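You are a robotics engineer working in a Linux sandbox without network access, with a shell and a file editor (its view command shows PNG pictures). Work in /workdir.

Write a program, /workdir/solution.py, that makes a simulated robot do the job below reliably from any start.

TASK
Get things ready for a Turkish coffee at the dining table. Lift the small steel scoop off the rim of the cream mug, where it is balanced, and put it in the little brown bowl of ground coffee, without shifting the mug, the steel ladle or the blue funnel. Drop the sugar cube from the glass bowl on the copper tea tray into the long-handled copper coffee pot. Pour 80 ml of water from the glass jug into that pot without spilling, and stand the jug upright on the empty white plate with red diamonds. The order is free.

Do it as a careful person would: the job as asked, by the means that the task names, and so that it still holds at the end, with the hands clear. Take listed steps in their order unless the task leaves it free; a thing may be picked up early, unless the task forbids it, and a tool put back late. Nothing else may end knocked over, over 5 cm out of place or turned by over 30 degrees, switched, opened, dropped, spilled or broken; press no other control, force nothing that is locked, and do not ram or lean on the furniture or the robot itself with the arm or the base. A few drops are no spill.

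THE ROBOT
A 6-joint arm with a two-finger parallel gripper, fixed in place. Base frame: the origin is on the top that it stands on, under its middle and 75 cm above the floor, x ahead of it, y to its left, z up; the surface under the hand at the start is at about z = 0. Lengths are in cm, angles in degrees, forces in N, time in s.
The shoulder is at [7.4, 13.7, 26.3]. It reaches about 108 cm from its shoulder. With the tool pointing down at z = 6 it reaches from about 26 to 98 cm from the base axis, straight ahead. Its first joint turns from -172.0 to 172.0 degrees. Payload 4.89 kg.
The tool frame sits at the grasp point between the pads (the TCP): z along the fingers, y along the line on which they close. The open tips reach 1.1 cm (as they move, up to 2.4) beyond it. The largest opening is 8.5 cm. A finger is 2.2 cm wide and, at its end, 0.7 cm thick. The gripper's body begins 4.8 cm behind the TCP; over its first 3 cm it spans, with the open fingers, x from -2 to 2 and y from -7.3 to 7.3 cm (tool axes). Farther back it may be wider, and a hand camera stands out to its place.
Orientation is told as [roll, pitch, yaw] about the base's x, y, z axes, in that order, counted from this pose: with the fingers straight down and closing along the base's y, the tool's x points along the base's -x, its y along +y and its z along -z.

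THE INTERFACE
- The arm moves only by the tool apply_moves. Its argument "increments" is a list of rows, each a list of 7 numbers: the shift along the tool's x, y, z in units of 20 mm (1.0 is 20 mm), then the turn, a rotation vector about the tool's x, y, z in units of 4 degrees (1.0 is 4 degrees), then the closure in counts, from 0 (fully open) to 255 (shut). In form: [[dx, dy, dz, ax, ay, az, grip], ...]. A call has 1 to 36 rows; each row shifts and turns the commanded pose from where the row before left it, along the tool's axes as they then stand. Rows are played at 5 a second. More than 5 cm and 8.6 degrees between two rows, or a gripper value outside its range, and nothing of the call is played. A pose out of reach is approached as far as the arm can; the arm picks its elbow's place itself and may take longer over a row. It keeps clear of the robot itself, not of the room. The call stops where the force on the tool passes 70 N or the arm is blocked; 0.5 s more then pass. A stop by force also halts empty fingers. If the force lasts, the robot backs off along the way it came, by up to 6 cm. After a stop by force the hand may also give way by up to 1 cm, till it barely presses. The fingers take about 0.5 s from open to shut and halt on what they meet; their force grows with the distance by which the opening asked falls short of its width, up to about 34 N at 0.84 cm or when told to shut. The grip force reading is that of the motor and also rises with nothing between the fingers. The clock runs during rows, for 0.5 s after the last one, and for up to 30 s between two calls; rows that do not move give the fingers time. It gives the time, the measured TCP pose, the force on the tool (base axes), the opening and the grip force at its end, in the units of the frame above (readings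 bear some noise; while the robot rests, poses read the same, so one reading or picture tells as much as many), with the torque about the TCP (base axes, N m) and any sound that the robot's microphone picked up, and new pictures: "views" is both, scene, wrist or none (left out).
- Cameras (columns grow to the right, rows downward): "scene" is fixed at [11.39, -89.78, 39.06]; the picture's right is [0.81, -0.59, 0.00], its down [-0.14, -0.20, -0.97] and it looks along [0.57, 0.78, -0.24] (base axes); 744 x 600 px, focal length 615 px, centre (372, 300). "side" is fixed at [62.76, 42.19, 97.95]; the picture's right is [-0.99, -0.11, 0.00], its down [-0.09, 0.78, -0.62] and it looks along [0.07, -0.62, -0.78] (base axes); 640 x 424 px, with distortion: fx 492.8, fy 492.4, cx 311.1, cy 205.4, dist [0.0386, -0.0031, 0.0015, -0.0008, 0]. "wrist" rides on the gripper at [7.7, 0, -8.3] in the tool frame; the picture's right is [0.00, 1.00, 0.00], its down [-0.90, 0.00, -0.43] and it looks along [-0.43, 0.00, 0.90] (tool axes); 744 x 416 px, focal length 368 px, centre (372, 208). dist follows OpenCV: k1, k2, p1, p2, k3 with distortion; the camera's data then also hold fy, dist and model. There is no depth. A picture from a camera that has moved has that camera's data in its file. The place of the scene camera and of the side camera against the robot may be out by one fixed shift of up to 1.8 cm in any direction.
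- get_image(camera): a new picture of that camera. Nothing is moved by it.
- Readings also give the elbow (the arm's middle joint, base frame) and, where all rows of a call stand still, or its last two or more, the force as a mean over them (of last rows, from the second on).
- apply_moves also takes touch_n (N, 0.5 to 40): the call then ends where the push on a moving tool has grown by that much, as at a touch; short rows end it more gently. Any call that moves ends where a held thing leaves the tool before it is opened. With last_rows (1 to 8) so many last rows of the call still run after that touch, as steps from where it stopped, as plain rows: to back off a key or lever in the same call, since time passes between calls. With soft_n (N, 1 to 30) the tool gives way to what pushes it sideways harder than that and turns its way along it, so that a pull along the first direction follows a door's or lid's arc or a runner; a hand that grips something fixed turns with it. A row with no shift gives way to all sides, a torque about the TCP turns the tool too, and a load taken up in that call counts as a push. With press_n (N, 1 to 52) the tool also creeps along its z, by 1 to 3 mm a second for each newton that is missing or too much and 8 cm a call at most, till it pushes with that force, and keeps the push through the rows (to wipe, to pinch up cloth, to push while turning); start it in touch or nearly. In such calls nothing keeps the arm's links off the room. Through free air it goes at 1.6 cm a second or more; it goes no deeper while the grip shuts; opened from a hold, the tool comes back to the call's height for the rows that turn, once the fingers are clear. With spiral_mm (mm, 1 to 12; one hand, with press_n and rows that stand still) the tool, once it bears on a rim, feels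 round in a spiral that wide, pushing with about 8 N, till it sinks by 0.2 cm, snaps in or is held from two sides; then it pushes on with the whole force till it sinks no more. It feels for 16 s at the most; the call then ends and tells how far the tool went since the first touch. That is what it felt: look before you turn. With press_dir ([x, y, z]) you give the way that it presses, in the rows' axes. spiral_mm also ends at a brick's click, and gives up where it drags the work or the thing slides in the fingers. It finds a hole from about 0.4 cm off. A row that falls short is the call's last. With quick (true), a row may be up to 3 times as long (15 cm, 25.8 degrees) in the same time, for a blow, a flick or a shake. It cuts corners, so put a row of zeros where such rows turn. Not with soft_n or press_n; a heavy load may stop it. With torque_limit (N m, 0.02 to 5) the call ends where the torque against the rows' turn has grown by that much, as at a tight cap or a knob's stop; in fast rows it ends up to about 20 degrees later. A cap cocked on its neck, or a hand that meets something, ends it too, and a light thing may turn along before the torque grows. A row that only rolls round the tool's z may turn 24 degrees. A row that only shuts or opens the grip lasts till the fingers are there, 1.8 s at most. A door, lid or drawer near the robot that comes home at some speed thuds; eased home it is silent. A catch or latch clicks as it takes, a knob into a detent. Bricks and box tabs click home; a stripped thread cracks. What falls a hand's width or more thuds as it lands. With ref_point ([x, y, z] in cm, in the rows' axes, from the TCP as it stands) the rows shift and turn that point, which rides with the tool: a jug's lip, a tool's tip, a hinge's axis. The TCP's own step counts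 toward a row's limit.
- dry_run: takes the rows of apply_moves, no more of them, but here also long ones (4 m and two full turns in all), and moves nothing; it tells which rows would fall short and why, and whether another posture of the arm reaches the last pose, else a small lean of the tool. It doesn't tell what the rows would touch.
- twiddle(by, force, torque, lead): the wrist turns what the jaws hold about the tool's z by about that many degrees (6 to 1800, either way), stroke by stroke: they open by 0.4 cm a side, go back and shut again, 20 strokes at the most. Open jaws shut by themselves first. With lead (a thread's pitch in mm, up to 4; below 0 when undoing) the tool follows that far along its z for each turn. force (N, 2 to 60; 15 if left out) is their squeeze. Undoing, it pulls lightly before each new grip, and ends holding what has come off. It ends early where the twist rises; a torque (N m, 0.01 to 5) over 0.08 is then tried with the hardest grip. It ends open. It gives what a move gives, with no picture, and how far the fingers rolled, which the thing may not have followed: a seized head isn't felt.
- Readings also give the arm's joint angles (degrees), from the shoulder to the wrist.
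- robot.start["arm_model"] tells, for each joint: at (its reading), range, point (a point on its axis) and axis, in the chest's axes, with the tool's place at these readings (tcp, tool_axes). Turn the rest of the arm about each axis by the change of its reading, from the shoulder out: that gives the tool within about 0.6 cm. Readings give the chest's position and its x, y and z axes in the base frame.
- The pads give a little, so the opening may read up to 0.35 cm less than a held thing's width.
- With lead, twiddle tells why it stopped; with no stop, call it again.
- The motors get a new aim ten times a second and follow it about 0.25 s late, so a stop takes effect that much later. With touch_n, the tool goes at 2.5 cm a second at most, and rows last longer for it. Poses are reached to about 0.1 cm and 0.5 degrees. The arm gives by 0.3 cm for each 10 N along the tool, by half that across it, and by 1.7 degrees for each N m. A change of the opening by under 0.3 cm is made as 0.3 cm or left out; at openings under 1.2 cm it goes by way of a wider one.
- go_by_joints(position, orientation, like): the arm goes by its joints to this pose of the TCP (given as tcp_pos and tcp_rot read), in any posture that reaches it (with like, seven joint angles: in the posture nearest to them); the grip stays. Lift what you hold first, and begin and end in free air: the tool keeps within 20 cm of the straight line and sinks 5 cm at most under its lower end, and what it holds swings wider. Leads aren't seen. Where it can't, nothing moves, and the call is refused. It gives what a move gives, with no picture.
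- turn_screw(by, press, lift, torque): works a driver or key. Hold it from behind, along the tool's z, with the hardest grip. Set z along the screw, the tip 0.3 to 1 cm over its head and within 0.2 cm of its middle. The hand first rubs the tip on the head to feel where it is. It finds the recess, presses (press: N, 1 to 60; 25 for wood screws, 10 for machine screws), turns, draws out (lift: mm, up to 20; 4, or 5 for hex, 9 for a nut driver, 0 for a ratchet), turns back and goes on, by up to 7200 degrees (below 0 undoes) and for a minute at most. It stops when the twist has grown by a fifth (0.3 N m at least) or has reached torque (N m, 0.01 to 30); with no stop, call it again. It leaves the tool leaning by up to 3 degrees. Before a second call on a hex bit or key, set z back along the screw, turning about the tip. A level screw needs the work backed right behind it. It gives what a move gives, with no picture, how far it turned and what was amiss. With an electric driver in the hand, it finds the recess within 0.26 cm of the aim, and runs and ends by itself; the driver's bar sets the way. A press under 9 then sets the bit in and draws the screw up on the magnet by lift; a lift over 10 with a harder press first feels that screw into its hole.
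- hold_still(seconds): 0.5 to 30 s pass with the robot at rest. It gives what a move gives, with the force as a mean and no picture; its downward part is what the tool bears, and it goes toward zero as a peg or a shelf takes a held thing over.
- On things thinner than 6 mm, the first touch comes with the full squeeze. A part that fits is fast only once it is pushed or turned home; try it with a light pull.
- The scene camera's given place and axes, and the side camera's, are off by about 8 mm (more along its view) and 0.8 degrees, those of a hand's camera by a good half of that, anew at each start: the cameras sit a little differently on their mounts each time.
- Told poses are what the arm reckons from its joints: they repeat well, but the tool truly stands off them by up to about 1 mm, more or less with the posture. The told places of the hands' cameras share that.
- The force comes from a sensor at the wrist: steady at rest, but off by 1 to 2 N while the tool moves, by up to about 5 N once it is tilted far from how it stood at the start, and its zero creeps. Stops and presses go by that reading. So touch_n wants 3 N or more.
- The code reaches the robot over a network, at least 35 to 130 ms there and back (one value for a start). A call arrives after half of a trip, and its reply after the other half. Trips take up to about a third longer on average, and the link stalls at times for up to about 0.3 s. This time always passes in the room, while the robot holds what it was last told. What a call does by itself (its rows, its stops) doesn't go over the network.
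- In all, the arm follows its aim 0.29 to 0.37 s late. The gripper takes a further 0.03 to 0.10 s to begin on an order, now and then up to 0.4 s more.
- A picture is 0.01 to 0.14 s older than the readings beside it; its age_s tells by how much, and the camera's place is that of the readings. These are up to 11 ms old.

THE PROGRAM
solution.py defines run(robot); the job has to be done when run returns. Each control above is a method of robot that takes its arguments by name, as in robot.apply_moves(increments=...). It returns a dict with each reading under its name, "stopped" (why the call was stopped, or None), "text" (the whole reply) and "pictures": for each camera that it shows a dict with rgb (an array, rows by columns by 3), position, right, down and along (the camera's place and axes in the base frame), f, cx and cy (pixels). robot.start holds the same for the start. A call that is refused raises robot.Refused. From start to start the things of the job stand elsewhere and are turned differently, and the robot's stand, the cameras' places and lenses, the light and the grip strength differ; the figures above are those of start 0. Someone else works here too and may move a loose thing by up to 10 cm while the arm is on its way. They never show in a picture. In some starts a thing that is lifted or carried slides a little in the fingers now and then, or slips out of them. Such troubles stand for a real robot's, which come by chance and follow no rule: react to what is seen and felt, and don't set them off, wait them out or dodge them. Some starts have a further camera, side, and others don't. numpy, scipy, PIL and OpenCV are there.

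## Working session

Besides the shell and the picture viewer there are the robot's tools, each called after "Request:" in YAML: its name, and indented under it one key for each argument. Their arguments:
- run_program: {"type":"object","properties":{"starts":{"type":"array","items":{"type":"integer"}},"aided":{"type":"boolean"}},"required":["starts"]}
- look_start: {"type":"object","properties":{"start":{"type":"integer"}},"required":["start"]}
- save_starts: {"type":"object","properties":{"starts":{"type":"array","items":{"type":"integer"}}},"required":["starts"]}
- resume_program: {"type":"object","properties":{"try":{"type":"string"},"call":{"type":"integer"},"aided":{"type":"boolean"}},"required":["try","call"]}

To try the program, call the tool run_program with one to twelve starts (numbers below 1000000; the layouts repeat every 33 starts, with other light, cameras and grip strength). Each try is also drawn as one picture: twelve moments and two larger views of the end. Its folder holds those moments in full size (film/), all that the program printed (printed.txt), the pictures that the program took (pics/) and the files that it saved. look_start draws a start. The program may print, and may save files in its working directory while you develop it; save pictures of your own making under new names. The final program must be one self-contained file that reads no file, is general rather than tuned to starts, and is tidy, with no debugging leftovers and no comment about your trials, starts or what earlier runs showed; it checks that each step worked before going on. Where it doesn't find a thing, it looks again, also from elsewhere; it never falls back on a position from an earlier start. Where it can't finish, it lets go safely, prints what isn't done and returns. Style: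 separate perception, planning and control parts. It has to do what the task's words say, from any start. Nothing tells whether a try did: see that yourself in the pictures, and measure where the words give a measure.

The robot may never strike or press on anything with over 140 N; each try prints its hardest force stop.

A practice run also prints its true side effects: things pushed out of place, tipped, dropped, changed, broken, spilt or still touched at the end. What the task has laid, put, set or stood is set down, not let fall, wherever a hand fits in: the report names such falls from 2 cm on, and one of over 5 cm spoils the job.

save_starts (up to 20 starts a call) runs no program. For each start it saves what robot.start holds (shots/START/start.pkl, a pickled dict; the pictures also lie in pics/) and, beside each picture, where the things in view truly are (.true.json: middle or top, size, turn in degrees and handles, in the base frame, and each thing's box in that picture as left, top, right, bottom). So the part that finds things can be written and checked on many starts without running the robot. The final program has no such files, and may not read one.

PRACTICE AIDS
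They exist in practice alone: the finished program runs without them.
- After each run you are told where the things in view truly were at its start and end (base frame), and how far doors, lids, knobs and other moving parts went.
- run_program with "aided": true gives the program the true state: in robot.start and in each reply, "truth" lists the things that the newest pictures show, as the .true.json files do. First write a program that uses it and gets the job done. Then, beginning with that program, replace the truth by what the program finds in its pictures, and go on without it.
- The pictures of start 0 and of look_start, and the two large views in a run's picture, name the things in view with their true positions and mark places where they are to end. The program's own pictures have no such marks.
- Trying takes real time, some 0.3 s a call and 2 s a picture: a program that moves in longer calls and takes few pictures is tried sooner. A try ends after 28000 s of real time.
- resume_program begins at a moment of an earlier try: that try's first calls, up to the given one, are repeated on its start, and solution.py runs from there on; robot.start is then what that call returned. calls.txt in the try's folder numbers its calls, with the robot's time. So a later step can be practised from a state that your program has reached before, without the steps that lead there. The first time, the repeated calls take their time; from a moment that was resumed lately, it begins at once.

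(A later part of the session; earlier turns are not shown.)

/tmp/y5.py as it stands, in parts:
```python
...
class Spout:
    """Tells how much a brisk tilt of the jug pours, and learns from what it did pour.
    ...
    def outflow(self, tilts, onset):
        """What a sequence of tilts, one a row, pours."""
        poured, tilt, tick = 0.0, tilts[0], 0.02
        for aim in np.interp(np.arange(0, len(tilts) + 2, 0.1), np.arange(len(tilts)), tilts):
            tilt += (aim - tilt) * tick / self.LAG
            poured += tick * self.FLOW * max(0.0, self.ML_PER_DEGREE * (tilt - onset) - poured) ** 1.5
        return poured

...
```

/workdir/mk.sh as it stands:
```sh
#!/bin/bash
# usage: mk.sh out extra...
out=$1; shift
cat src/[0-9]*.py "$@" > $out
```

```bash
cd /workdir; cat src/50_plan.py src/60_arm.py; cat dev/log.py dev/empty.py dev/truth.py dev/logs.py dev/load.py dev/ed.py
```

```text
# Balls (x, y, z, radius) in the tool frame that cover the gripper's body and the camera, and the shut fingers.
HAND_BALLS = np.array([(0, 0, -9, 4.5), (0, 0, -13, 4.5), (0, 4.5, -6.5, 2.8), (0, -4.5, -6.5, 2.8),
                       (8, 2, -9.5, 3), (8, -2, -9.5, 3), (0, 0, -2, 2.5), (0, 0, 0.9, 1.5)], float)
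FINGER_POINTS = np.array([(1.2, side * y, z) for y, z in ((1.2, 2.4), (2, 0), (3.5, -2), (5, -3.5)) for side in (1, -1)])
CUBE_BALLS = np.array([(0, 0, -0.5, 1.2)])
SCOOP_BALLS = np.array([(SCOOP_CUP, 0, 0, SCOOP_CUP_RIM), (0, 0, 0, 1), (SCOOP_END, 0, 0, 1)])
NO_BALLS = np.empty((0, 4))
CARRY_HEIGHT = 13.0     # what stands on the table is lower than this
JUG_LIFT = 8.0          # takes the fingers out of the jug
LIP_AHEAD = 0.3         # the stream falls ahead of the lip, the last drips behind it
POUR_TILTS = (0, 12, 25, 37, 50, 60, 67, 74, 80)


def between(a, b):
    """The straight way from pose a to pose b, as a function of 0..1."""
    swing = np.radians(turn_between(a.R, b.R))
    return lambda t: Pose(a.p + (b.p - a.p) * t, a.R @ cv2.Rodrigues(swing * t)[0])


def moved(balls, pose):
    return np.column_stack([pose.world(balls[:, :3]), balls[:, 3]])


def jug_balls(handle):
    """Points on the jug, in its own frame, with the handle at this angle."""
    wall = [np.column_stack([r * heading(np.arange(0, 360, 20.0)) + z * UP, np.zeros(18)]) for r, z in JUG_PROFILE]
    return np.vstack(wall + [[*(r * heading(handle) + z * UP), 0.7] for r, z in JUG_HANDLE])


def posts_of(name, place):
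    """Upright cylinders (x, y, radius, top) that cover a thing."""
    along = {"jug": [(0, 5.5, JUG_HEIGHT), (7, 1.2, 15), (9.5, 1.2, 15)],
             "pot": [(0, POT_BELLY, 4), (0, POT_RIM, POT_HEIGHT)] + [(d, 1.3, 8.4 + 0.15 * d) for d in range(5, 16, 2)],
             "mug": [(-6.5, 1.7, MUG_HEIGHT), (0, 4.8, 11.5), (5.5, 1.2, 11), (7.3, 1.2, 11)],
             "bowl": [(0, BOWL_RIM, BOWL_HEIGHT)], "plate": [(0, PLATE_RIM, PLATE_HEIGHT)],
             "tray": [(0, TRAY_RIM, TEA_GLASS_HEIGHT)], "mill": [(0, 9.5, 21.5)]}.get(name, [])
    return np.array([[*(place.p + d * heading(place.yaw))[:2], r, top] for d, r, top in along]).reshape(-1, 4)


def pouring(pot, course, tilt):
    """The jug's pose (x toward the fingers), tilted toward this compass angle with its lip over the pot."""
    R = turn(heading(course + 90), tilt) @ turn(UP, course + 180)
    under_lip = np.max((JUG_PROFILE - JUG_PROFILE[-1]) @ [np.sin(np.radians(tilt)), -np.cos(np.radians(tilt))])
    foot = np.interp(tilt, [20, 52], [CARRY_HEIGHT, 4.5])
    over_rim = (POT_RIM + LIP_AHEAD) / np.tan(np.radians(max(tilt, 45))) + 1.1
    lip = at_height(pot + LIP_AHEAD * heading(course), max(POT_HEIGHT + over_rim, foot + under_lip))
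    return Pose(lip - R @ [-JUG_RIM, 0, JUG_HEIGHT], R)


class Planner:
    """Chooses postures and ways that keep the arm, the hand and its load clear of the things on the table."""

    def __init__(self, kinematics, places):
        self.kin = kinematics
        self.places = places
        self.load = NO_BALLS

    def balls(self, q):
        return np.vstack([self.kin.arm_balls(q), moved(np.vstack([HAND_BALLS, self.load]), self.kin.pose(q))])

    def gap(self, balls, ignore=()):
        """The least distance of the balls from the table and the known things."""
        posts = np.vstack([[0, 0, 1e3, 0]] + [posts_of(*item) for item in self.places.items() if item[0] not in ignore])
        beside = np.linalg.norm(balls[:, None, :2] - posts[:, :2], axis=2) - posts[:, 2]
        above = balls[:, 2:3] - posts[:, 3]
        gaps = np.where((beside > 0) & (above > 0), np.hypot(beside, above), np.maximum(beside, above))
        return float(np.min(gaps - balls[:, 3:]))

    def gap_to_self(self, q, load):
        """The least distance of the hand and a load from the robot's trunk."""
        hand, trunk = moved(np.vstack([HAND_BALLS, load]), self.kin.pose(q)), self.kin.trunk_balls(q)
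        return float(np.min(np.linalg.norm(hand[:, None, :3] - trunk[:, :3], axis=2) - hand[:, 3:] - trunk[:, 3]))

    def room(self, q):
        return min(self.gap(self.balls(q)), self.gap_to_self(q, self.load))

    def route(self, start, end, height):
        """A way between two postures that arches up to this height over the table, as a function of 0..1."""
        def posture(t, lift):
            q = start + (end - start) * t
            unfold = ramp(q[2], 90, 150)
            return q - lift * np.sqrt(max(np.sin(np.pi * t), 0)) * np.array([0, 1, unfold, 1 + unfold, 0, 0])

        def lowest(balls):
            return np.min(balls[:, 2] - balls[:, 3])

        ends = [(self.kin.pose(q).p, self.balls(q)) for q in (start, end)]
        margin = min(3.0, self.room(start) - 0.3, self.room(end) - 0.3)

        def clear(q, slope):
            at = self.kin.pose(q).p
            floor = min([height] + [lowest(balls) + slope * apart(p, at) for p, balls in ends]) - 1.0
            return lowest(self.balls(q)) > floor and self.room(q) > margin

        for slope in (1.0, 0.3):
            for lift in range(0, 41, 2):
                if all(clear(posture(t, lift), slope) for t in eased(24)):
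                    return lambda t: self.kin.pose(posture(t, lift))
        raise Trouble("there is no free way for the arm")

    def view(self, like, eye, target):
        """The posture nearest to a given one with the camera at the eye, or as near as it gets, and on the target."""
        inward = unit(at_height(self.kin.base - eye, 0))
        for nearer, higher in product(range(0, 25, 4), (0, 4, 8)):
            posture = self.view_from(like, eye + nearer * inward + higher * UP, target)
            if posture is not None:
                return posture
        raise Trouble("there is no place to look from")

    def view_from(self, like, eye, target):
        options = []
        aims = ((0, (-160, -40)), (0, (160, -40))) if len(self.load) else ((0, (0, -35)), (40, (-110, -50)), (40, (110, -50)))
        for extra, pixel in aims:
            aim = tool_axes([*pixel, 368.0], np.array([0, 1.0, 0]))
            for roll in range(0, 360, 15):
                camera = Pose(eye, tool_axes(target - eye, heading(roll) + 1e-3 * UP) @ aim.T)
                q = self.kin.joints(camera.then(CAMERA_IN_TOOL.inverse()))
                if q is not None:
                    options.append((extra + 3 * max(0, 35 - q[2]) + np.abs(q - like).max(), q))
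        return next((q for _, q in sorted(options, key=lambda o: o[0]) if self.room(q) > 3), None)

    def survey(self, like, azimuth, radius):
        """The posture for a view straight down from high above, with the picture's long side pointing outward."""
        eye = at_height(self.kin.base, 66) + radius * heading(azimuth)
        postures = [self.kin.joints(Pose(eye, tool_axes(-UP, heading(azimuth + side))).then(CAMERA_IN_TOOL.inverse()))
                    for side in (90, -90)]
        return min((q for q in postures if q is not None), key=lambda q: np.abs(q - like).max(), default=None)

    def peek(self, like, pinch, target, radius, slant, sides):
        """The posture nearest to a given one that shows a round thing past the upright jug in the hand.

        The camera looks at this slant, toward one of the compass angles given as sides.
        """
        camera, options = pinch.then(CAMERA_IN_TOOL), []
        hand = CAMERA_IN_TOOL.local(np.vstack([self.load[:, :3], FINGER_POINTS]))
        depth = (CARRY_HEIGHT + camera.p[2] - target[2]) / np.cos(np.radians(slant))
        for azimuth in range(0, 360, 10):
            ray = turn(heading(azimuth + 90), -slant) @ -UP
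            x, y, z = ray @ camera.R
            free = min(np.arccos(np.max(hand @ [x, y, z] / np.linalg.norm(hand, axis=1))),
                       0.79 - abs(np.arctan2(x, z)), 0.51 - abs(np.arctan2(y, z))) - radius / depth
            for side in sides if free > -0.1 else ():
                R = turn(UP, side - azimuth)
                q = self.kin.joints(Pose(target - R @ (depth * ray + camera.p), R).then(pinch))
                if q is not None:
                    options.append((np.abs(q - like).max() + 3 * max(0, 30 - q[2]) + 1000 * max(0, 0.1 - free), q))
        posture = next((q for _, q in sorted(options, key=lambda o: o[0]) if self.room(q) > 1.5), None)
        if posture is None:
            raise Trouble("there is no place to look from with the jug in the hand")
        return posture

    def strain(self, poses, ignore=(), load=NO_BALLS):
        """A cost for passing through these tool poses: it grows near things, the table and the joints' limits."""
        postures = [self.kin.joints(pose) for pose in poses]
        if any(q is None for q in postures) or np.abs(np.diff(postures, axis=0)).max(initial=0) > 60:
            return np.inf
        arm = np.vstack([self.kin.arm_balls(q) for q in postures])
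        arm_gap = self.gap(arm)
        hand_gap = self.gap(np.vstack([moved(HAND_BALLS[:6], pose) for pose in poses]), ignore)
        hand_gap = min([hand_gap] + [self.gap_to_self(q, load) for q in postures])
        if min(arm_gap, hand_gap) < 1.0:
            return np.inf
        slack = np.minimum(postures - self.kin.limits[:, 0], self.kin.limits[:, 1] - postures).min(axis=0)
        return (max(0, 6 - arm_gap) ** 2 + max(0, 4 - hand_gap) ** 2 + max(0, 15 - np.min(arm[:, 2] - arm[:, 3]))
                + 0.2 * np.maximum(0, 15 - slack).sum())

    def pour_course(self, pinch, handle):
        """Cost and compass angle of the best way to tilt the jug over the pot; pinch is the tool in the jug's frame."""
        pot, shape, best = self.places["pot"].p, jug_balls(handle), (np.inf, None)
        for course in np.arange(0, 360, 5.0):
            jugs = [pouring(pot, course, tilt) for tilt in POUR_TILTS]
            cost = self.strain([jug.then(pinch) for jug in jugs], ["jug"], moved(shape, pinch.inverse()))
            if cost < best[0]:
                swept = np.vstack([moved(shape, jug) for jug in jugs])
                gap = self.gap(swept, ["jug", "pot"])
                if gap > 1.2 and self.gap(swept, ["jug"]) > 0.9:
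                    best = min(best, (cost + max(0, 4 - gap) ** 2, course), key=lambda b: b[0])
        return best

    def standing(self, pinch, handle):
        """Cost and pose, in the plate's frame, for the best way to stand the jug there."""
        plate, shape, options = self.places["plate"], jug_balls(handle), []
        for short in (0, 0.5, 1.0):
            for yaw in range(0, 360, 10):
                jug = upright(plate.p + PLATE_FLOOR * UP + short * unit(at_height(self.kin.base - plate.p, 0)), yaw)
                tool = jug.then(pinch)
                cost = self.strain([tool, tool.shifted(JUG_LIFT * UP)], ["jug"], moved(shape, pinch.inverse()))
                if np.isfinite(cost):
                    gap = self.gap(moved(shape, jug.shifted(4 * UP)), ["jug", "plate"])
                    cost += 10 * short + max(0, 4 - gap) ** 2 if gap > 0.5 else np.inf
                options.append((cost, plate.inverse().then(jug)))
            if np.isfinite([cost for cost, _ in options]).any():
                break
        return min(options, key=lambda o: o[0])

    def jug_grasp(self, to_pour):
        """The tool in the jug's frame and its handle's angle there, for a deep pinch on a flat of the wall.

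        The pinch is chosen so that it also serves for pouring and for standing the jug on the plate. The handle is
        kept on the side away from the camera, and the hand pitches only as far as the rim stays in the picture.
        """
        place, best = self.places["jug"], (np.inf, None)
        for pitch, side in product((0, 7, -7, 13), (1, -1)):
            R = turn([0, 1, 0], -1) @ turn([side, 0, 0], pitch) @ tool_axes(-UP, np.array([side, 0, 0.0]))
            pinch = Pose(JUG_PINCH - 0.5 * (UP + R[:, 2]), R)
            for extra, handle in ((0, -54 * side), (1, -90 * side), (6, -126 * side)):
                tool = upright(place.p, place.yaw - handle).then(pinch)
                cost = extra + 1.5 * abs(pitch) + self.strain([tool, tool.shifted(JUG_LIFT * UP)], ["jug"])
                if cost < best[0]:
                    cost += self.standing(pinch, handle)[0]
                if cost < best[0] and to_pour:
                    cost += self.pour_course(pinch, handle)[0]
                if cost < best[0]:
                    best = cost, (pinch, handle)
        return self.cheapest([best], "the jug")

    def cheapest(self, options, what):
        """The choice with the least cost of (cost, choice) pairs."""
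        cost, choice = min(options, key=lambda option: option[0])
        if not np.isfinite(cost):
            raise Trouble(f"{what} is out of reach")
        return choice

    def detour(self, like, pose):
        return np.abs(self.kin.joints(pose, strict=False) - like).max() / 20

    def cube_grasp(self, like):
        """The tool in the cube's frame, with the camera turned away from the tea glasses."""
        cube, options = self.places["cube"], []
        away = bearing(cube.p - self.places["tray"].p)
        for yaw in (0, 90, 180, 270):
            pinch = Pose(1.6 * UP, tool_axes(-UP, heading(yaw)))
            tool = cube.then(pinch)
            cost = self.strain([tool, tool.shifted(10 * UP)], ["tray"]) + abs(wrap(tool.yaw - away)) / 20
            options.append((cost + self.detour(like, tool), pinch))
        return self.cheapest(options, "the sugar cube")

    def cube_drop(self, like, pinch):
        """The cube in the pot's frame, just inside its mouth."""
        options = []
        for yaw in range(0, 360, 15):
            cube = upright((POT_HEIGHT - 0.9) * UP, yaw)
            tool = self.places["pot"].then(cube).then(pinch)
            options.append((self.strain([tool, tool.shifted(8 * UP)]) + self.detour(like, tool), cube))
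        return self.cheapest(options, "the pot")

    def scoop_grasp(self):
        """The tool in the scoop's frame, for a pinch near the handle's end that leans no more than the reach needs."""
        scoop, options = self.places["scoop"], []
        at, along, across = scoop.world([SCOOP_PINCH, 0, -0.25]), heading(scoop.yaw), heading(scoop.yaw + 90)
        for roll in range(-36, 37, 3):
            for pitch in range(-30, 31, 10):
                R = turn(along, roll) @ turn(across, pitch) @ tool_axes(-UP, across)
                tool = Pose(at - 1.6 * R[:, 2], R)
                cost = self.strain([tool.shifted(-8 * R[:, 2]), tool, tool.shifted(3 * UP)], ["mug"])
                options.append((cost + abs(roll) / 2 + abs(pitch) / 3, scoop.inverse().then(tool)))
        return self.cheapest(options, "the scoop")

    def scoop_rest(self, like, pinch):
        """The scoop in the bowl's frame: its cup on the coffee, a little past the middle, its handle over the rim."""
        options = []
        for yaw in range(0, 360, 15):
            R = turn(UP, yaw) @ turn([0, 1, 0], -12)
            rest = Pose(BOWL_HEIGHT * UP - 0.8 * heading(yaw) - R @ [SCOOP_CUP, 0, 0], R)
            tool = self.places["bowl"].then(rest).then(pinch)
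            cost = self.strain([tool, tool.shifted(8 * UP)], ["bowl"]) + self.detour(like, tool)
            room = self.gap(moved(HAND_BALLS[6:], tool) * [1, 1, 0, 1] + [0, 0, 5, 0], ["bowl"])
            options.append((cost + max(0, 2.5 - room) ** 2, rest))
        return self.cheapest(options, "the bowl")


class Spout:
    """Tells how much a brisk tilt of the jug pours, and learns from what it did pour.

    Water runs over the lip as over a weir, once the tilt passes an onset that rises as the jug empties. Slow water
    clings to the wall and spills, so the jug is tipped quickly, held briefly and tipped back.
    """
    ML_PER_DEGREE, FLOW, LAG = 24.3, 0.054, 0.12

    def __init__(self, level):
        self.onset = 65.9 - 3.15 * (level - 7.05)

    def outflow(self, tilts, onset):
        """What a sequence of tilts, one a row, pours."""
        poured, tilt, tick = 0.0, tilts[0], 0.02
        for aim in np.interp(np.arange(0, len(tilts) + 2, 0.1), np.arange(len(tilts)), tilts):
            tilt += (aim - tilt) * tick / self.LAG
            poured += tick * self.FLOW * max(0.0, self.ML_PER_DEGREE * (tilt - onset) - poured) ** 1.5
        return poured

    def pulse(self, amount):
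        """The tilts, one a row, that pour this amount."""
        held = int(np.clip(amount / 8, 1, 7))

        def tilts(peak):
            return peak - np.array([11, 9.5, 6, 2] + [0] * held + [2.5, 7, 11.5, 14])

        peak = brentq(lambda peak: self.outflow(tilts(peak), self.onset) - amount, self.onset, self.onset + 10)
        return tilts(peak)

    def learn(self, tilts, poured):
        """Takes note of what a pulse has poured."""
        onset = brentq(lambda onset: self.outflow(tilts, onset) - max(poured, 0.5), tilts.max() - 20, tilts.max())
        self.onset = onset + poured / self.ML_PER_DEGREE


# ======================================================================================================================
# Control
# ======================================================================================================================

BRISK, STEADY, GENTLE, FEELING = (4.5, 8.0), (3.0, 6.0), (1.5, 4.0), (0.6, 2.0)     # cm and degrees a row
OPEN, SHUT = 8.5, 0.0
ANY_WIDTH = (-1.0, 10.0)


def paced(way, pace):
    """Stretches of poses along a way, each from rest to rest and short enough for one call."""
    marks = eased(40)
    poses = [way(0.0)] + [way(t) for t in marks]
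    rows = np.cumsum([0] + [max(np.linalg.norm(b.p - a.p) / pace[0], np.linalg.norm(turn_between(a.R, b.R)) / pace[1],
                                1e-6) for a, b in zip(poses, poses[1:])])
    count = int(rows[-1] / 22) + 1
    shares = eased(int(rows[-1] / count * np.pi / 2) + 1)
    return [[way(t) for t in np.interp((k + shares) / count * rows[-1], rows, np.r_[0, marks])] for k in range(count)]


class Arm:
    """Turns poses into the robot's calls and keeps its newest readings."""

    def __init__(self, robot, kinematics):
        self.robot, self.kin = robot, kinematics
        self.reading = robot.start
        self.opening = OPEN
        self.widths = ANY_WIDTH     # between which the load is held as it should be

    @property
    def pose(self):
        return Pose(np.array(self.reading["tcp_pos"], float),
                    Rotation.from_euler("xyz", self.reading["tcp_rot"], degrees=True).as_matrix() @ TOOL_DOWN)

    @property
    def posture(self):
        return self.kin.joints(self.pose, strict=False)

    @property
    def width(self):
        return self.reading["gripper_width"]

    def play(self, poses, **options):
        """One call through these poses. Tells why it stopped short, or None."""
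        counts = float(np.interp(self.opening, [0, 3.47, 4.16, 8.5], [255, 150, 130, 0]))
        rows = [[*(a.local(b.p) / 2).tolist(), *(turn_between(a.R, b.R) / 4).tolist(), counts]
                for a, b in zip([self.pose] + poses, poses)]
        try:
            self.reading = self.robot.apply_moves(increments=rows, views="none", **options)
        except self.robot.Refused as refusal:
            raise Trouble(f"a move was refused: {refusal}") from refusal
        note_miss(self, poses)
        if not self.widths[0] < self.width < self.widths[1]:
            raise Trouble("the load has slipped in the fingers or out of them")
        if not self.reading["stopped"] and np.linalg.norm(self.pose.p - poses[-1].p) > 1.5:
            return "the arm fell short of its aim"
        return self.reading["stopped"]

    def move_rows(self, poses):
        stop = self.play(poses)
        if stop:
            raise Trouble(stop)

    def move(self, way, pace):
        for poses in paced(way, pace):
            self.move_rows(poses)

    def straight(self, pose, pace=STEADY):
        self.move(between(self.pose, pose), pace)

    def feel(self, pose, force):
        """Goes straight toward the pose till it meets this force. Tells whether it did."""
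        return any(self.play(poses, touch_n=force) for poses in paced(between(self.pose, pose), FEELING))

    def lower(self, pose, doubt, force):
        """Goes down to the pose in small steps, within a doubt of its height, till the load rests with this force."""
        self.straight(pose.shifted(doubt * UP), GENTLE)
        hanging = self.lift()
        for height in np.arange(doubt - 0.25, -doubt, -0.25):
            if self.play([pose.shifted(height * UP)]) or self.reading["contact_force"][2] - hanging > force:
                return True
        return False

    def grip(self, opening):
        self.opening = opening
        self.play([self.pose] * 3)

    def lift(self):
        """The mean upward force on the tool over a short rest."""
        self.reading = self.robot.hold_still(seconds=0.5)
        return self.reading["mean force"][2]

    def picture(self):
        return dict(self.robot.get_image(camera="wrist")["pictures"]["wrist"], opening=self.width)


import pickle, sys, time, traceback
LOG = []; NOTES = open('notes.txt', 'w') if 'solution' in __file__ or __name__ != '__main__' else sys.stdout
CLOCK = [0.0]
def note(*a):
    print(f'{CLOCK[0]:.0f}', *a, file=NOTES, flush=True)
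def callers(): return '/'.join(f.name for f in traceback.extract_stack() if f.name not in ('run', 'attempt', 'view', 'callers', 'picture', '<listcomp>', '<module>', '_picture'))[-70:]
LAST = {}
def watch(things, t):
    for x in things or []:
        if 'centre' not in x or 'size' not in x or x['name'] in ('walnut', 'tea glass', 'tea saucer', 'tea spoon'): continue
        key = x['name'] + ('2' if x['name'] == 'meze plate' and any(w['name'] == 'walnut' and apart(w['centre'], x['centre']) < 8 for w in things) else '')
        old = LAST.get(key); held = JOB[0].hold.name if JOB[0].hold else '-'
        if old and apart(old[0], x['centre']) > 0.8 and not (held in key and key != 'ground coffee bowl'): note('MOVED', key, old, '->', x['centre'], 'tcp', JOB[0].arm.reading['tcp_pos'])
        LAST[key] = (x['centre'], t)
def _picture(self):
    r = self.robot.get_image(camera='wrist'); pic = dict(r['pictures']['wrist'], opening=self.width); CLOCK[0] = r.get('t', self.reading['t']); job = JOB[0]
    watch(r.get('truth'), CLOCK[0])
    LOG.append(dict(tag=callers(), opening=self.width, truth=r.get('truth'), reading={k: v for k, v in self.reading.items() if k not in ('pictures', 'truth', 'text')},
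                    mount=(job.scout.mount.p, job.scout.mount.R), places={k: (v.p, v.R) for k, v in job.places.items()},
                    hold=job.hold and (job.hold.name, job.hold.pinch.p, job.hold.pinch.R, job.hold.handle)))
    note('pic', len(LOG), LOG[-1]['tag'].split('Job')[-1][-50:], self.width)
    if job.hold and r.get('truth'):
        t = [x for x in r['truth'] if x['name'] in ('glass jug', 'coffee scoop', 'sugar cube') and job.hold.name in x['name']]
        if t: note('   true in tool', self.pose.local(t[0]['centre']).round(2), 'tilt', t[0]['tilt'], 'F', self.reading['contact_force'])
    pickle.dump(LOG, open('log.pkl', 'wb'))
    return pic
Arm.picture = _picture
_find = Scout.find
def find(self, name):
    p = _find(self, name); T = true_places(LOG[-1]['truth'] or [])
    note('found', name, p.p.round(2), round(p.yaw), *(['err', (p.p - T[name].p).round(2), round(wrap(p.yaw - T[name].yaw, 90))] if name in T else []))
    return p
Scout.find = find
_spout = Spout.__init__
def spout(self, level): _spout(self, level); note('level', round(level, 3), 'onset', round(self.onset, 2))
Spout.__init__ = spout
_let_go = Job.let_go
def let_go(self):
    note('TROUBLE', sys.exc_info()[1], self.arm.reading['tcp_pos'], self.arm.width, self.arm.reading['contact_force']); self.arm.robot.get_image(camera='scene'); self.arm.picture(); _let_go(self)
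Job.let_go = let_go
def note_miss(arm, poses):
    if arm.reading['t'] > 520: raise Late
    if JOB[0].hold and abs(arm.width - LAST.get('w', 0)) > 0.03: note('width', arm.width, arm.reading['tcp_pos'], arm.reading['t'])
    LAST['w'] = arm.width
    CLOCK[0] = arm.reading['t']; d = np.linalg.norm(arm.pose.p - poses[-1].p); a = np.linalg.norm(turn_between(arm.pose.R, poses[-1].R))
    if arm.reading['stopped'] and 'touch' not in str(arm.reading['stopped']) or (not arm.reading['stopped'] and (d > 0.5 or a > 2)): note('miss', round(d, 2), round(a, 1), arm.reading['stopped'], arm.reading['tcp_pos'], callers()[-40:])
    if 'heard' in arm.reading['text'] or 'sound' in arm.reading['text']: note('SOUND', [l for l in arm.reading['text'].splitlines() if 'heard' in l or 'sound' in l])
def before_pulse(job, tilts):
    jug = job.arm.pose.then(job.hold.pinch.inverse()); t = [x for x in LOG[-1]['truth'] or [] if x['name'] == 'glass jug']
    note('before pulse: believed tilt', round(np.degrees(np.arccos(jug.R[2, 2])), 2), 'true', t and t[0]['tilt'], 'slide', round(job.hold.slide, 2), round(job.hold.lean, 1), 'tilts', tilts.round(2).tolist(), 'onset', round(job.spout.onset, 2))
_learn = Spout.learn
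def learn(self, tilts, poured):
    o = self.onset; _learn(self, tilts, poured); note('POURED', round(poured, 1), 'onset', round(o, 2), '-> was', round(self.onset - poured / self.ML_PER_DEGREE, 2))
Spout.learn = learn
JOB = []
def run(robot):
    JOB.append(Job(robot)); watch(robot.start.get('truth'), 0); t0 = time.process_time()
    Job.ATTEMPTS = 3
    try: JOB[0].run()
    except Late: print('dev: too late'); return
    note('cpu', round(time.process_time() - t0)); AFTER(JOB[0])
class Late(BaseException): pass
def AFTER(job): pass


def empty_pot(a, pl, pot, yaw):
    kin = a.kin; inward = unit(at_height(kin.base - pot, 0)); best = None
    for da in (50, -50):
        for sg in (1, -1):
            d = heading(yaw + da); G = Pose(at_height(pot + 3.0 * d, 7.6), tool_axes(-UP, sg * d))
            for r in (60, 50, 70):
                for az in range(0, 360, 20):
                    H = Pose(np.array([r - 15, 40 if pot[1] < -30 else -60, 42.0]), turn(UP, az) @ G.R); ax = np.cross(turn(UP, az) @ d, UP)
                    c = pl.strain([Pose(H.p, turn(ax, t) @ H.R) for t in range(0, 131, 10)]) + pl.strain([G, G.shifted(10 * UP)], ['pot']) + abs(wrap(az)) / 50
                    if best is None or c < best[0]: best = c, G, H, ax
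    c, G, H, ax = best
    a.grip(2.6); a.move(pl.route(a.posture, kin.joints(G.shifted(10 * UP)), 26), BRISK); a.straight(G, GENTLE); a.grip(SHUT); a.straight(G.shifted(12 * UP), GENTLE)
    a.move(pl.route(a.posture, kin.joints(H), 20), STEADY)
    a.move(lambda t: Pose(H.p, turn(ax, 130 * t) @ H.R), GENTLE); a.robot.hold_still(seconds=12); print('emptied', c, H.p, a.width)
def AFTER(job):
    if job.water > 20 and int(abs(job.arm.robot.start['tcp_pos'][0]) * 100) % EVERY == 0:
        pot = job.places['pot']; empty_pot(job.arm, job.planner, pot.p, pot.yaw)
EVERY = 2


def true_places(things):
    T = {}
    for x in things:
        if x['name'] == 'meze plate' and ('meze plate' in T or any(w['name'] == 'walnut' and apart(w['centre'], x['centre']) < 8 for w in things)): continue
        T.setdefault(x['name'], x)
    P = {}
    for k, n, off in (('jug', 'glass jug', 2.58), ('pot', 'copper coffee pot', 5.55), ('mug', 'mug', 1.9), ('bowl', 'ground coffee bowl', 0), ('plate', 'meze plate', 0), ('tray', 'tea tray', 0)):
        if n in T: P[k] = upright(at_height(np.array(T[n]['centre']) - off * heading(T[n]['yaw']), T[n]['foot_top_z'][0]), T[n]['yaw'])
    for k, n in (('cube', 'sugar cube'), ('scoop', 'coffee scoop')):
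        if n in T: P[k] = upright(T[n]['centre'], T[n]['yaw'])
    return P

def entries(run):
    L = pickle.load(open(f'runs/{run}/log.pkl', 'rb')); W = wrists(run)
    for k, e in enumerate(L):
        e['file'] = W[k + 1] if k + 1 < len(W) else None; e['n'] = k + 1; e['run'] = run
        r = e['reading']; e['tool'] = Pose(np.array(r['tcp_pos'], float), Rotation.from_euler("xyz", r['tcp_rot'], degrees=True).as_matrix() @ TOOL_DOWN)
        e['P'] = {k: Pose(*v) for k, v in e['places'].items()}
    return L
def view_of(e): return View(load(e['file'], e['opening']), Pose(*e['mount']))
def draw(im, view, outline, pose, colour=(0, 255, 0), k=1):
    for u, v in view.pixels(pose.world(outline[:, 0])):
        if abs(u) < 3000 and abs(v) < 3000: cv2.circle(im, (int(round((u + .5) * k - .5)), int(round((v + .5) * k - .5))), 1, colour, -1)
def sheet(ims, cols, out='v/a.png', labels=None):
    sys.path.insert(0, '.'); from mont import mont; mont(ims, cols, out, 1.0, labels)


import glob, json, pickle, sys, time, os
NOMOUNT = Pose(np.zeros(3), np.eye(3))
def load(f, opening=8.5):
    c = json.load(open(f[:-3] + 'json')); c['opening'] = opening; c['rgb'] = cv2.imread(f)[..., ::-1]; return c
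def wrists(run): return sorted(glob.glob(f'runs/{run}/pics/*_wrist.png'))
def layout(n):
    n %= 33
    things = sum([json.load(open(f))['things'] for f in sorted(glob.glob(f'shots/{n}/pics/*.true.json'))], [])
    things = [t for t in things if not (t['name'] == 'meze plate' and any(w['name'] == 'walnut' and apart(w['centre'], t['centre']) < 8 for w in things))]
    return true_places(things)
def show(m): return np.r_[m.p, Rotation.from_matrix(m.R).as_rotvec(degrees=True)].round(2)

def note(*a): print(*a)
def note_miss(*a): pass
def before_pulse(*a): pass
def edit(f, *pairs):
    s=open(f).read()
    for a,b in zip(pairs[::2],pairs[1::2]):
        assert s.count(a)==1,(f,a,s.count(a))
        s=s.replace(a,b)
    open(f,'w').write(s)
def between(f,a,b,new):
    s=open(f).read(); i=s.index(a); j=s.index(b,i) if b else len(s); open(f,'w').write(s[:i]+new+s[j:])
```

```bash
cd /workdir; ls runs | tail -30; for s in 10 19 20 21 38 40 8 15 17 18 56; do echo "== $s"; grep -E "level|before pulse|POURED|EMPT" runs/019_start$s/notes.txt | cut -c1-230; done
```

```text
017_start2
017_start27
017_start29
017_start3
017_start4
017_start7
018_start10
018_start11
018_start12
018_start14
018_start38
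018_start40
018_start46
018_start56
018_start6
018_start60
018_start62
018_start8
019_start10
019_start15
019_start17
019_start18
019_start19
019_start20
019_start21
019_start38
019_start40
019_start56
019_start62
019_start8
== 10
95 level 6.825 onset 66.61
129 before pulse: believed tilt 60.0 true 59 slide 0.0 0.0 tilts [60.23, 61.73, 65.23, 69.23, 71.23, 71.23, 71.23, 71.23, 71.23, 71.23, 68.73, 64.23, 59.73, 57.23] onset 66.61
142 pot level 1.289 0.17
142 POURED 57.8 onset 66.61 -> was 66.09
151 before pulse: believed tilt 62.2 true 61 slide 0.0 0.0 tilts [62.04, 63.54, 67.04, 71.04, 73.04, 73.04, 70.54, 66.04, 61.54, 59.04] onset 68.46
163 pot level 1.658 0.166
163 POURED 17.6 onset 68.46 -> was 68.98
172 before pulse: believed tilt 61.5 true 61 slide 0.0 0.0 tilts [61.75, 63.25, 66.75, 70.75, 72.75, 70.25, 65.75, 61.25, 58.75] onset 69.71
183 pot level 1.782 0.172
183 POURED 5.9 onset 69.71 -> was 69.42
== 19
99 level 7.049 onset 65.9
135 before pulse: believed tilt 59.3 true 59 slide 0.0 0.0 tilts [59.52, 61.02, 64.52, 68.52, 70.52, 70.52, 70.52, 70.52, 70.52, 70.52, 68.02, 63.52, 59.02, 56.52] onset 65.9
147 pot level 1.477 0.15
147 POURED 66.7 onset 65.9 -> was 64.83
156 before pulse: believed tilt 60.8 true 60 slide 0.0 0.0 tilts [61.17, 62.67, 66.17, 70.17, 72.17, 69.67, 65.17, 60.67, 58.17] onset 67.58
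167 pot level 1.701 0.162
167 POURED 10.7 onset 67.58 -> was 67.97
== 20
100 level 8.115 onset 62.54
140 before pulse: believed tilt 55.8 true 55 slide 0.0 0.0 tilts [56.16, 57.66, 61.16, 65.16, 67.16, 67.16, 67.16, 67.16, 67.16, 67.16, 64.66, 60.16, 55.66, 53.16] onset 62.54
152 pot level 1.469 0.136
152 POURED 66.4 onset 62.54 -> was 61.49
161 before pulse: believed tilt 57.5 true 57 slide 0.0 0.0 tilts [57.87, 59.37, 62.87, 66.87, 68.87, 66.37, 61.87, 57.37, 54.87] onset 64.23
173 pot level 1.833 0.127
173 POURED 17.4 onset 64.23 -> was 63.72
== 21
96 level 6.734 onset 66.89
132 before pulse: believed tilt 60.0 true 59 slide 0.0 0.0 tilts [60.51, 62.01, 65.51, 69.51, 71.51, 71.51, 71.51, 71.51, 71.51, 71.51, 69.01, 64.51, 60.01, 57.51] onset 66.89
145 pot level 1.399 0.19
145 POURED 63.0 onset 66.89 -> was 66.05
155 before pulse: believed tilt 61.6 true 61 slide 0.0 0.0 tilts [61.62, 63.12, 66.62, 70.62, 72.62, 72.62, 70.12, 65.62, 61.12, 58.62] onset 68.64
166 pot level 1.646 0.169
166 POURED 11.8 onset 68.64 -> was 69.31
176 before pulse: believed tilt 61.7 true 61 slide 0.0 0.0 tilts [61.97, 63.47, 66.97, 70.97, 72.97, 70.47, 65.97, 61.47, 58.97] onset 69.8
188 pot level 1.746 0.184
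188 POURED 4.8 onset 69.8 -> was 69.89
== 38
94 level 8.322 onset 61.89
128 before pulse: believed tilt 54.94 true 54 slide 0.49 0.6 tilts [55.51, 57.01, 60.51, 64.51, 66.51, 66.51, 66.51, 66.51, 66.51, 66.51, 64.01, 59.51, 55.01, 52.51] onset 61.89
140 pot level 1.519 0.159
140 POURED 68.7 onset 61.89 -> was 60.7
148 before pulse: believed tilt 56.74 true 56 slide 0.49 0.6 tilts [56.82, 58.32, 61.82, 65.82, 67.82, 65.32, 60.82, 56.32, 53.82] onset 63.53
159 pot level 1.764 0.143
159 POURED 11.7 onset 63.53 -> was 63.46
== 40
101 level 7.431 onset 64.7
144 before pulse: believed tilt 57.67 true 57 slide 0.75 1.0 tilts [58.32, 59.82, 63.32, 67.32, 69.32, 69.32, 69.32, 69.32, 69.32, 69.32, 66.82, 62.32, 57.82, 55.32] onset 64.7
156 pot level 1.358 0.176
156 POURED 61.1 onset 64.7 -> was 63.97
166 before pulse: believed tilt 59.37 true 59 slide 0.75 1.0 tilts [59.7, 61.2, 64.7, 68.7, 70.7, 70.7, 68.2, 63.7, 59.2, 56.7] onset 66.49
178 pot level 1.693 0.171
178 POURED 16.0 onset 66.49 -> was 66.84
== 8
100 level 6.769 onset 66.79
189 pot level 3.398 0.026
250 pot level 2.41 0.018
259 before pulse: believed tilt 59.86 true 59 slide 0.74 1.0 tilts [60.41, 61.91, 65.41, 69.41, 71.41, 71.41, 71.41, 71.41, 71.41, 71.41, 68.91, 64.41, 59.91, 57.41] onset 66.79
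272 pot level 1.486 0.183
272 POURED 67.2 onset 66.79 -> was 65.69
282 before pulse: believed tilt 61.46 true 60 slide 0.74 1.0 tilts [61.98, 63.48, 66.98, 70.98, 72.98, 70.48, 65.98, 61.48, 58.98] onset 68.45
293 pot level 1.736 0.187
293 POURED 12.0 onset 68.45 -> was 68.58
== 15
92 level 7.165 onset 65.54
126 before pulse: believed tilt 58.9 true 58 slide 0.0 0.0 tilts [59.16, 60.66, 64.16, 68.16, 70.16, 70.16, 70.16, 70.16, 70.16, 70.16, 67.66, 63.16, 58.66, 56.16] onset 65.54
137 pot level 1.482 0.178
137 POURED 67.0 onset 65.54 -> was 64.45
145 before pulse: believed tilt 60.5 true 60 slide 0.0 0.0 tilts [60.77, 62.27, 65.77, 69.77, 71.77, 69.27, 64.77, 60.27, 57.77] onset 67.21
156 pot level 1.689 0.186
156 POURED 9.9 onset 67.21 -> was 67.69
== 17
100 level 8.123 onset 62.52
137 before pulse: believed tilt 55.63 true 55 slide 0.64 0.8 tilts [56.14, 57.64, 61.14, 65.14, 67.14, 67.14, 67.14, 67.14, 67.14, 67.14, 64.64, 60.14, 55.64, 53.14] onset 62.52
150 pot level 1.546 0.143
150 POURED 70.1 onset 62.52 -> was 61.25
158 before pulse: believed tilt 57.03 true 57 slide 0.64 0.8 tilts [57.21, 58.71, 62.21, 66.21, 68.21, 65.71, 61.21, 56.71, 54.21] onset 64.13
169 pot level 1.817 0.154
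169 POURED 12.9 onset 64.13 -> was 63.66
== 18
96 level 7.46 onset 64.61
136 before pulse: believed tilt 57.9 true 57 slide 0.0 0.0 tilts [58.23, 59.73, 63.23, 67.23, 69.23, 69.23, 69.23, 69.23, 69.23, 69.23, 66.73, 62.23, 57.73, 55.23] onset 64.61
147 pot level 1.407 0.157
147 POURED 63.4 onset 64.61 -> was 63.74
156 before pulse: believed tilt 58.6 true 58 slide 0.0 0.0 tilts [59.28, 60.78, 64.28, 68.28, 70.28, 70.28, 67.78, 63.28, 58.78, 56.28] onset 66.35
167 pot level 1.772 0.147
167 POURED 17.5 onset 66.35 -> was 66.25
== 56
90 level 6.588 onset 67.36
124 before pulse: believed tilt 60.8 true 60 slide 0.0 0.0 tilts [60.98, 62.48, 65.98, 69.98, 71.98, 71.98, 71.98, 71.98, 71.98, 71.98, 69.48, 64.98, 60.48, 57.98] onset 67.36
137 pot level 1.368 0.195
137 POURED 61.6 onset 67.36 -> was 66.6
146 before pulse: believed tilt 62.0 true 61 slide 0.0 0.0 tilts [62.29, 63.79, 67.29, 71.29, 73.29, 73.29, 70.79, 66.29, 61.79, 59.29] onset 69.13
158 pot level 1.67 0.172
158 POURED 14.4 onset 69.13 -> was 69.63
168 before pulse: believed tilt 62.3 true 62 slide 0.0 0.0 tilts [62.12, 63.62, 67.12, 71.12, 73.12, 70.62, 66.12, 61.62, 59.12] onset 70.22
180 pot level 1.766 0.158
180 POURED 4.6 onset 70.22 -> was 70.08
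```

```bash
cd /workdir; grep -v " pic " runs/019_start62/notes.txt | grep -v "true in tool" | cut -c1-210 | sed -n 1,90p; cat runs/019_start62/printed.txt | tail -20
```

```text
56 found scoop [ 32.87 -12.39  10.7 ] 132 err [-0.03  0.01  0.8 ] 0
69 found pot [42.39 11.31  0.  ] 46 err [0.01 0.04 0.  ] 1
80 found plate [102.23  13.52   0.  ] 0 err [-0.07  0.02  0.  ] 27
94 found jug [ 64.99 -12.38   0.  ] -133 err [-0.04 -0.01  0.  ] 2
94 level 7.169 onset 65.52
109 confirm jug [0.4] [ 0.03 -0.11  0.  ] 0.73
120 width 0.52 [55.75, -9.53, 28.61] 126.1
132 confirm pot [0.45] [ 0.03 -0.02  0.  ] 1.0
132 slide 0.46 0.1 lean -2.0
132 slide 0.45 0.11 lean -2.0
132 slide 0.33 1.18 lean -3.1
141 slide 0.49 0.13 lean -0.6
141 slide 0.49 0.09 lean -0.6
141 slide 0.4 0.36 lean 0.1
141 before pulse: believed tilt 59.07 true 59 slide 0.0 0.0 tilts [59.14, 60.64, 64.14, 68.14, 70.14, 70.14, 70.14, 70.14, 70.14, 70.14, 67.64, 63.14, 58.64, 56.14] onset 65.52
154 confirm pot [0.48] [-0.02  0.08  0.  ] 1.0
154 pot level 1.402 0.216
154 POURED 63.2 onset 65.52 -> was 64.67
154 slide 0.48 0.14 lean -1.7
154 slide 0.47 0.13 lean -1.7
154 slide 0.4 0.16 lean -2.3
154 width 0.48 [41.64, 20.21, 25.98] 159.7
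164 slide 0.48 0.62 lean -0.3
164 slide 0.49 0.62 lean -0.3
164 slide 0.42 0.82 lean 0.1
164 before pulse: believed tilt 60.6 true 60 slide 0.62 0.8 tilts [60.23, 61.73, 65.23, 69.23, 71.23, 71.23, 68.73, 64.23, 59.73, 57.23] onset 67.27
177 confirm pot [0.45] [0. 0. 0.] 1.0
177 pot level 1.668 0.177
177 POURED 12.7 onset 67.27 -> was 67.8
177 slide 0.42 0.67 lean -0.8
177 slide 0.42 0.66 lean -0.8
177 slide 0.36 1.37 lean 0.0
187 slide 0.49 1.69 lean 2.0
187 slide 0.51 1.62 lean 2.0
187 slide 0.51 1.61 lean 2.0
187 before pulse: believed tilt 60.81 true 61 slide 1.62 2.0 tilts [60.25, 61.75, 65.25, 69.25, 71.25, 68.75, 64.25, 59.75, 57.25] onset 68.32
192 TROUBLE the jug has slid too far in the fingers to pour from it [41.59, 20.12, 27.39] 0.48 [-0.4, 0.2, -9.1]
192 slide 0.49 1.69 lean 2.8
192 slide 0.49 1.69 lean 2.8
195 width 0.52 [54.53, 6.43, 32.95] 201.0
207 slide 0.46 2.16 lean 8.5
207 slide 0.39 2.29 lean 7.3
218 width 0.48 [65.58, -16.58, 15.05] 219.2
228 MOVED glass jug ([63.5, -14.7, 15.5], 206.6) -> [63.4, -13.9, 8.5] tcp [60.67, -13.45, 28.54]
234 found jug [ 65.1  -12.18   0.  ] -135 err [-0.13 -0.1   0.  ] 0
238 confirm jug [0.39] [-0.09 -0.01  0.  ] 0.73
246 width 0.36 [65.73, -16.48, 20.75] 248.8
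249 TROUBLE the load has slipped in the fingers or out of them [65.73, -16.48, 20.75] 0.36 [-0.7, 0.2, -8.1]
249 slide 0.37 4.61 lean 10.5
249 width 0.32 [65.72, -16.47, 25.07] 251.9
252 width 0.4 [65.77, -16.49, 25.08] 253.3
253 slide 0.36 4.96 lean 13.0
253 width 0.48 [65.72, -16.33, 20.23] 256.7
266 width 0.4 [65.71, -16.34, 17.97] 266.7
276 MOVED glass jug ([63.5, -14.2, 15.5], 253.3) -> [63.4, -13.4, 8.5] tcp [60.97, -13.28, 28.51]
283 found jug [ 65.16 -11.7    0.  ] -136 err [-0.09 -0.09  0.  ] 0
288 confirm jug [0.4] [-0.02 -0.03  0.  ] 0.73
296 width 0.32 [65.55, -16.03, 20.83] 299.0
299 TROUBLE the load has slipped in the fingers or out of them [65.55, -16.03, 20.83] 0.32 [-0.4, 0.1, -7.9]
299 slide 0.34 5.12 lean 11.0
302 width 0.48 [65.69, -16.01, 25.97] 303.4
303 slide 0.22 4.99 lean -1.0
314 width 0.44 [65.66, -15.98, 18.68] 314.7
315 width 0.4 [65.61, -15.97, 18.46] 315.7
316 width 0.36 [65.65, -15.96, 18.1] 316.6
333 found jug [ 65.41 -11.35   0.  ] -137 err [-0.07 -0.01  0.  ] 0
337 confirm jug [0.43] [-0.02 -0.07  0.  ] 0.72
355 width 0.72 [90.84, -2.74, 32.47] 362.5
369 slide 0.44 0.12 lean 0.1
369 slide 0.43 0.05 lean -0.2
369 slide 0.41 0.09 lean 0.1
369 confirm plate [0.68] [-0.04  0.07  0.  ] 0.43
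369 width 0.56 [99.4, 9.89, 15.03] 373.6
397 found pot [42.36 11.3   0.  ] 46 err [-0.02  0.02  0.  ] 1
402 found tray [71.38 24.74  0.  ] 0 err [-0.02 -0.06  0.  ] -45
410 found cube [66.74 30.7   2.09] 49 err [-0.06  0.1   0.59] 0
419 confirm cube [0.75] [-0.05 -0.14 -0.  ] 1.0
423 miss 0.99 0.4 stopped in row 7: the force on the tool changed by as much as was asked; the commanded pose now lies on the row's line, as far along as the tool got [66.83, 30.53, 3.67] /drop_cube/feel/<genex
432 confirm pot [0.69] [-0.16 -0.09  0.  ] 0.73
445 floor change 0.65
448 found bowl [45.61 -4.14  0.  ] 0 err [-0.19 -0.14  0.  ] -8
455 found scoop [ 32.74 -12.48  10.63] 131 err [-0.16 -0.08  0.73] -1
463 confirm scoop [0.57 0.65 0.42] [ 0.05 -0.06  0.  ] 0.82
478 confirm bowl [0.38] [-0.1  -0.05  0.  ] 0.44
486 rests [ 0.02 -0.03 -0.26]
496 scoop in bowl 0.61 [0.7  0.21 3.59] [ 0.  9. -0.]
496 cpu 97
    note('cpu', round(time.process_time() - t0)); AFTER(JOB[0])
                                                  ~~~~~^^^^^^^^
  File "solution.py", line 1628, in AFTER
    pot = job.places['pot']; empty_pot(job.arm, job.planner, pot.p, pot.yaw)
                             ~~~~~~~~~^^^^^^^^^^^^^^^^^^^^^^^^^^^^^^^^^^^^^^
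  File "solution.py", line 1624, in empty_pot
    a.move(pl.route(a.posture, kin.joints(H), 20), STEADY)
    ~~~~~~^^^^^^^^^^^^^^^^^^^^^^^^^^^^^^^^^^^^^^^^^^^^^^^^
  File "solution.py", line 1079, in move
    self.move_rows(poses)
    ~~~~~~~~~~~~~~^^^^^^^
  File "solution.py", line 1073, in move_rows
    stop = self.play(poses)
  File "solution.py", line 1065, in play
    note_miss(self, poses)
    ~~~~~~~~~^^^^^^^^^^^^^
  File "solution.py", line 1588, in note_miss
    if arm.reading['t'] > 520: raise Late
                               ^^^^^^^^^^
<run_path>.Late
```

```bash
cd /workdir; cat > /tmp/x5.py <<'EOF'
import re
runs = {}
for s in (8,10,15,17,18,19,20,21,38,40,56):
    t = open(f'runs/019_start{s}/notes.txt').read()
    level = float(re.search(r'\d+ level ([\d.]+)', t).group(1))
    tilts = [np.array(eval(x)) for x in re.findall(r'tilts (\[.*?\])', t)]
    lv = [float(a) for a, b in re.findall(r'pot level ([\d.]+) ([\d.]+)', t) if float(b) > 0.06]
    runs[s] = level, tilts, np.diff(np.r_[0, np.pi * 3.9 ** 2 * (np.array(lv) - 0.22)])
def model(x, level, tilts, off):
    sp = Spout(7); sp.ML_PER_DEGREE = x[2] + x[5] * (level - 7.3); sp.FLOW = x[3] * (1 + x[6] * (level - 7.3)); sp.LAG = x[4]
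    onset = x[0] - x[1] * (level - 7.3) + off; out = []
    for t in tilts:
        p = sp.outflow(t, onset); out.append(p); onset += p / sp.ML_PER_DEGREE
    return np.array(out)
for prior in ([9, 9, 3, .02, .05, 1e-3, 1e-3], [9, 9, 3, .02, .05, 3, .3], [9, 9, 1e-3, 1e-5, 1e-4, 1e-3, 1e-3]):
    x0 = np.array([65, 3.15, 24.3, .054, .12, 0, 0])
    def res(x):
        return np.r_[np.concatenate([(model(x, l, t, x[7 + k]) - p) / 1.5 for k, (l, t, p) in enumerate(runs.values())]), x[7:] / 0.2, (x[:7] - x0) / prior]
    r = least_squares(res, np.r_[x0, np.zeros(len(runs))], x_scale=np.r_[1, 1, 1, .01, .01, 1, .1, np.ones(len(runs))])
    print(r.x.round(3), round(r.cost, 1)); print((res(r.x)[:25] * 1.5).round(1))
EOF
./mk.sh /tmp/y5.py dev/truth.py dev/load.py dev/logs.py /tmp/x5.py && python3 /tmp/y5.py
```

```text
[ 6.3748e+01  3.4460e+00  2.0825e+01  5.3000e-02  1.2200e-01  0.0000e+00
 -0.0000e+00 -2.6200e-01  3.0200e-01 -1.4500e-01 -1.3500e-01  8.5000e-02
 -1.6700e-01  4.9000e-02 -1.0000e-03 -5.0000e-03  2.4100e-01  3.8000e-02] 22.1
[-1.  -0.4  0.9  2.  -0.2 -0.9  1.9 -0.1 -3.6  0.7 -2.3 -0.9  1.3  0.9
 -4.9 -0.7  3.4  2.   0.1 -1.2  0.8  1.  -0.2  2.   0.5]
[ 6.3924e+01  3.8660e+00  2.2231e+01  5.2000e-02  1.3500e-01  2.3200e+00
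 -3.6100e-01 -2.7800e-01  2.7900e-01 -8.3000e-02 -1.4400e-01  1.7000e-01
 -1.2400e-01  4.1000e-02 -4.3000e-02 -9.6000e-02  3.2300e-01 -4.5000e-02] 15.3
[-0.9 -1.4  0.9  1.5 -1.  -0.5  1.6 -0.2 -2.1  1.  -2.  -0.6  0.8  0.8
 -3.3 -0.6  2.4  1.2 -0.5  0.8  1.   1.4 -0.3  0.8 -0.5]
[ 6.4586e+01  3.4110e+00  2.4300e+01  5.4000e-02  1.2000e-01  0.0000e+00
 -0.0000e+00 -2.4500e-01  2.8500e-01 -1.3600e-01 -1.2500e-01  7.8000e-02
 -1.5700e-01  4.6000e-02 -2.0000e-03 -5.0000e-03  2.2500e-01  3.5000e-02] 23.8
[-0.8 -0.2  0.4  3.3 -0.3 -0.8  2.1  0.  -3.8  0.6 -1.9 -0.8  1.6  0.8
 -4.6 -0.9  3.9  2.1  0.1 -1.2  0.5  1.8 -0.4  2.7  0.4]
```

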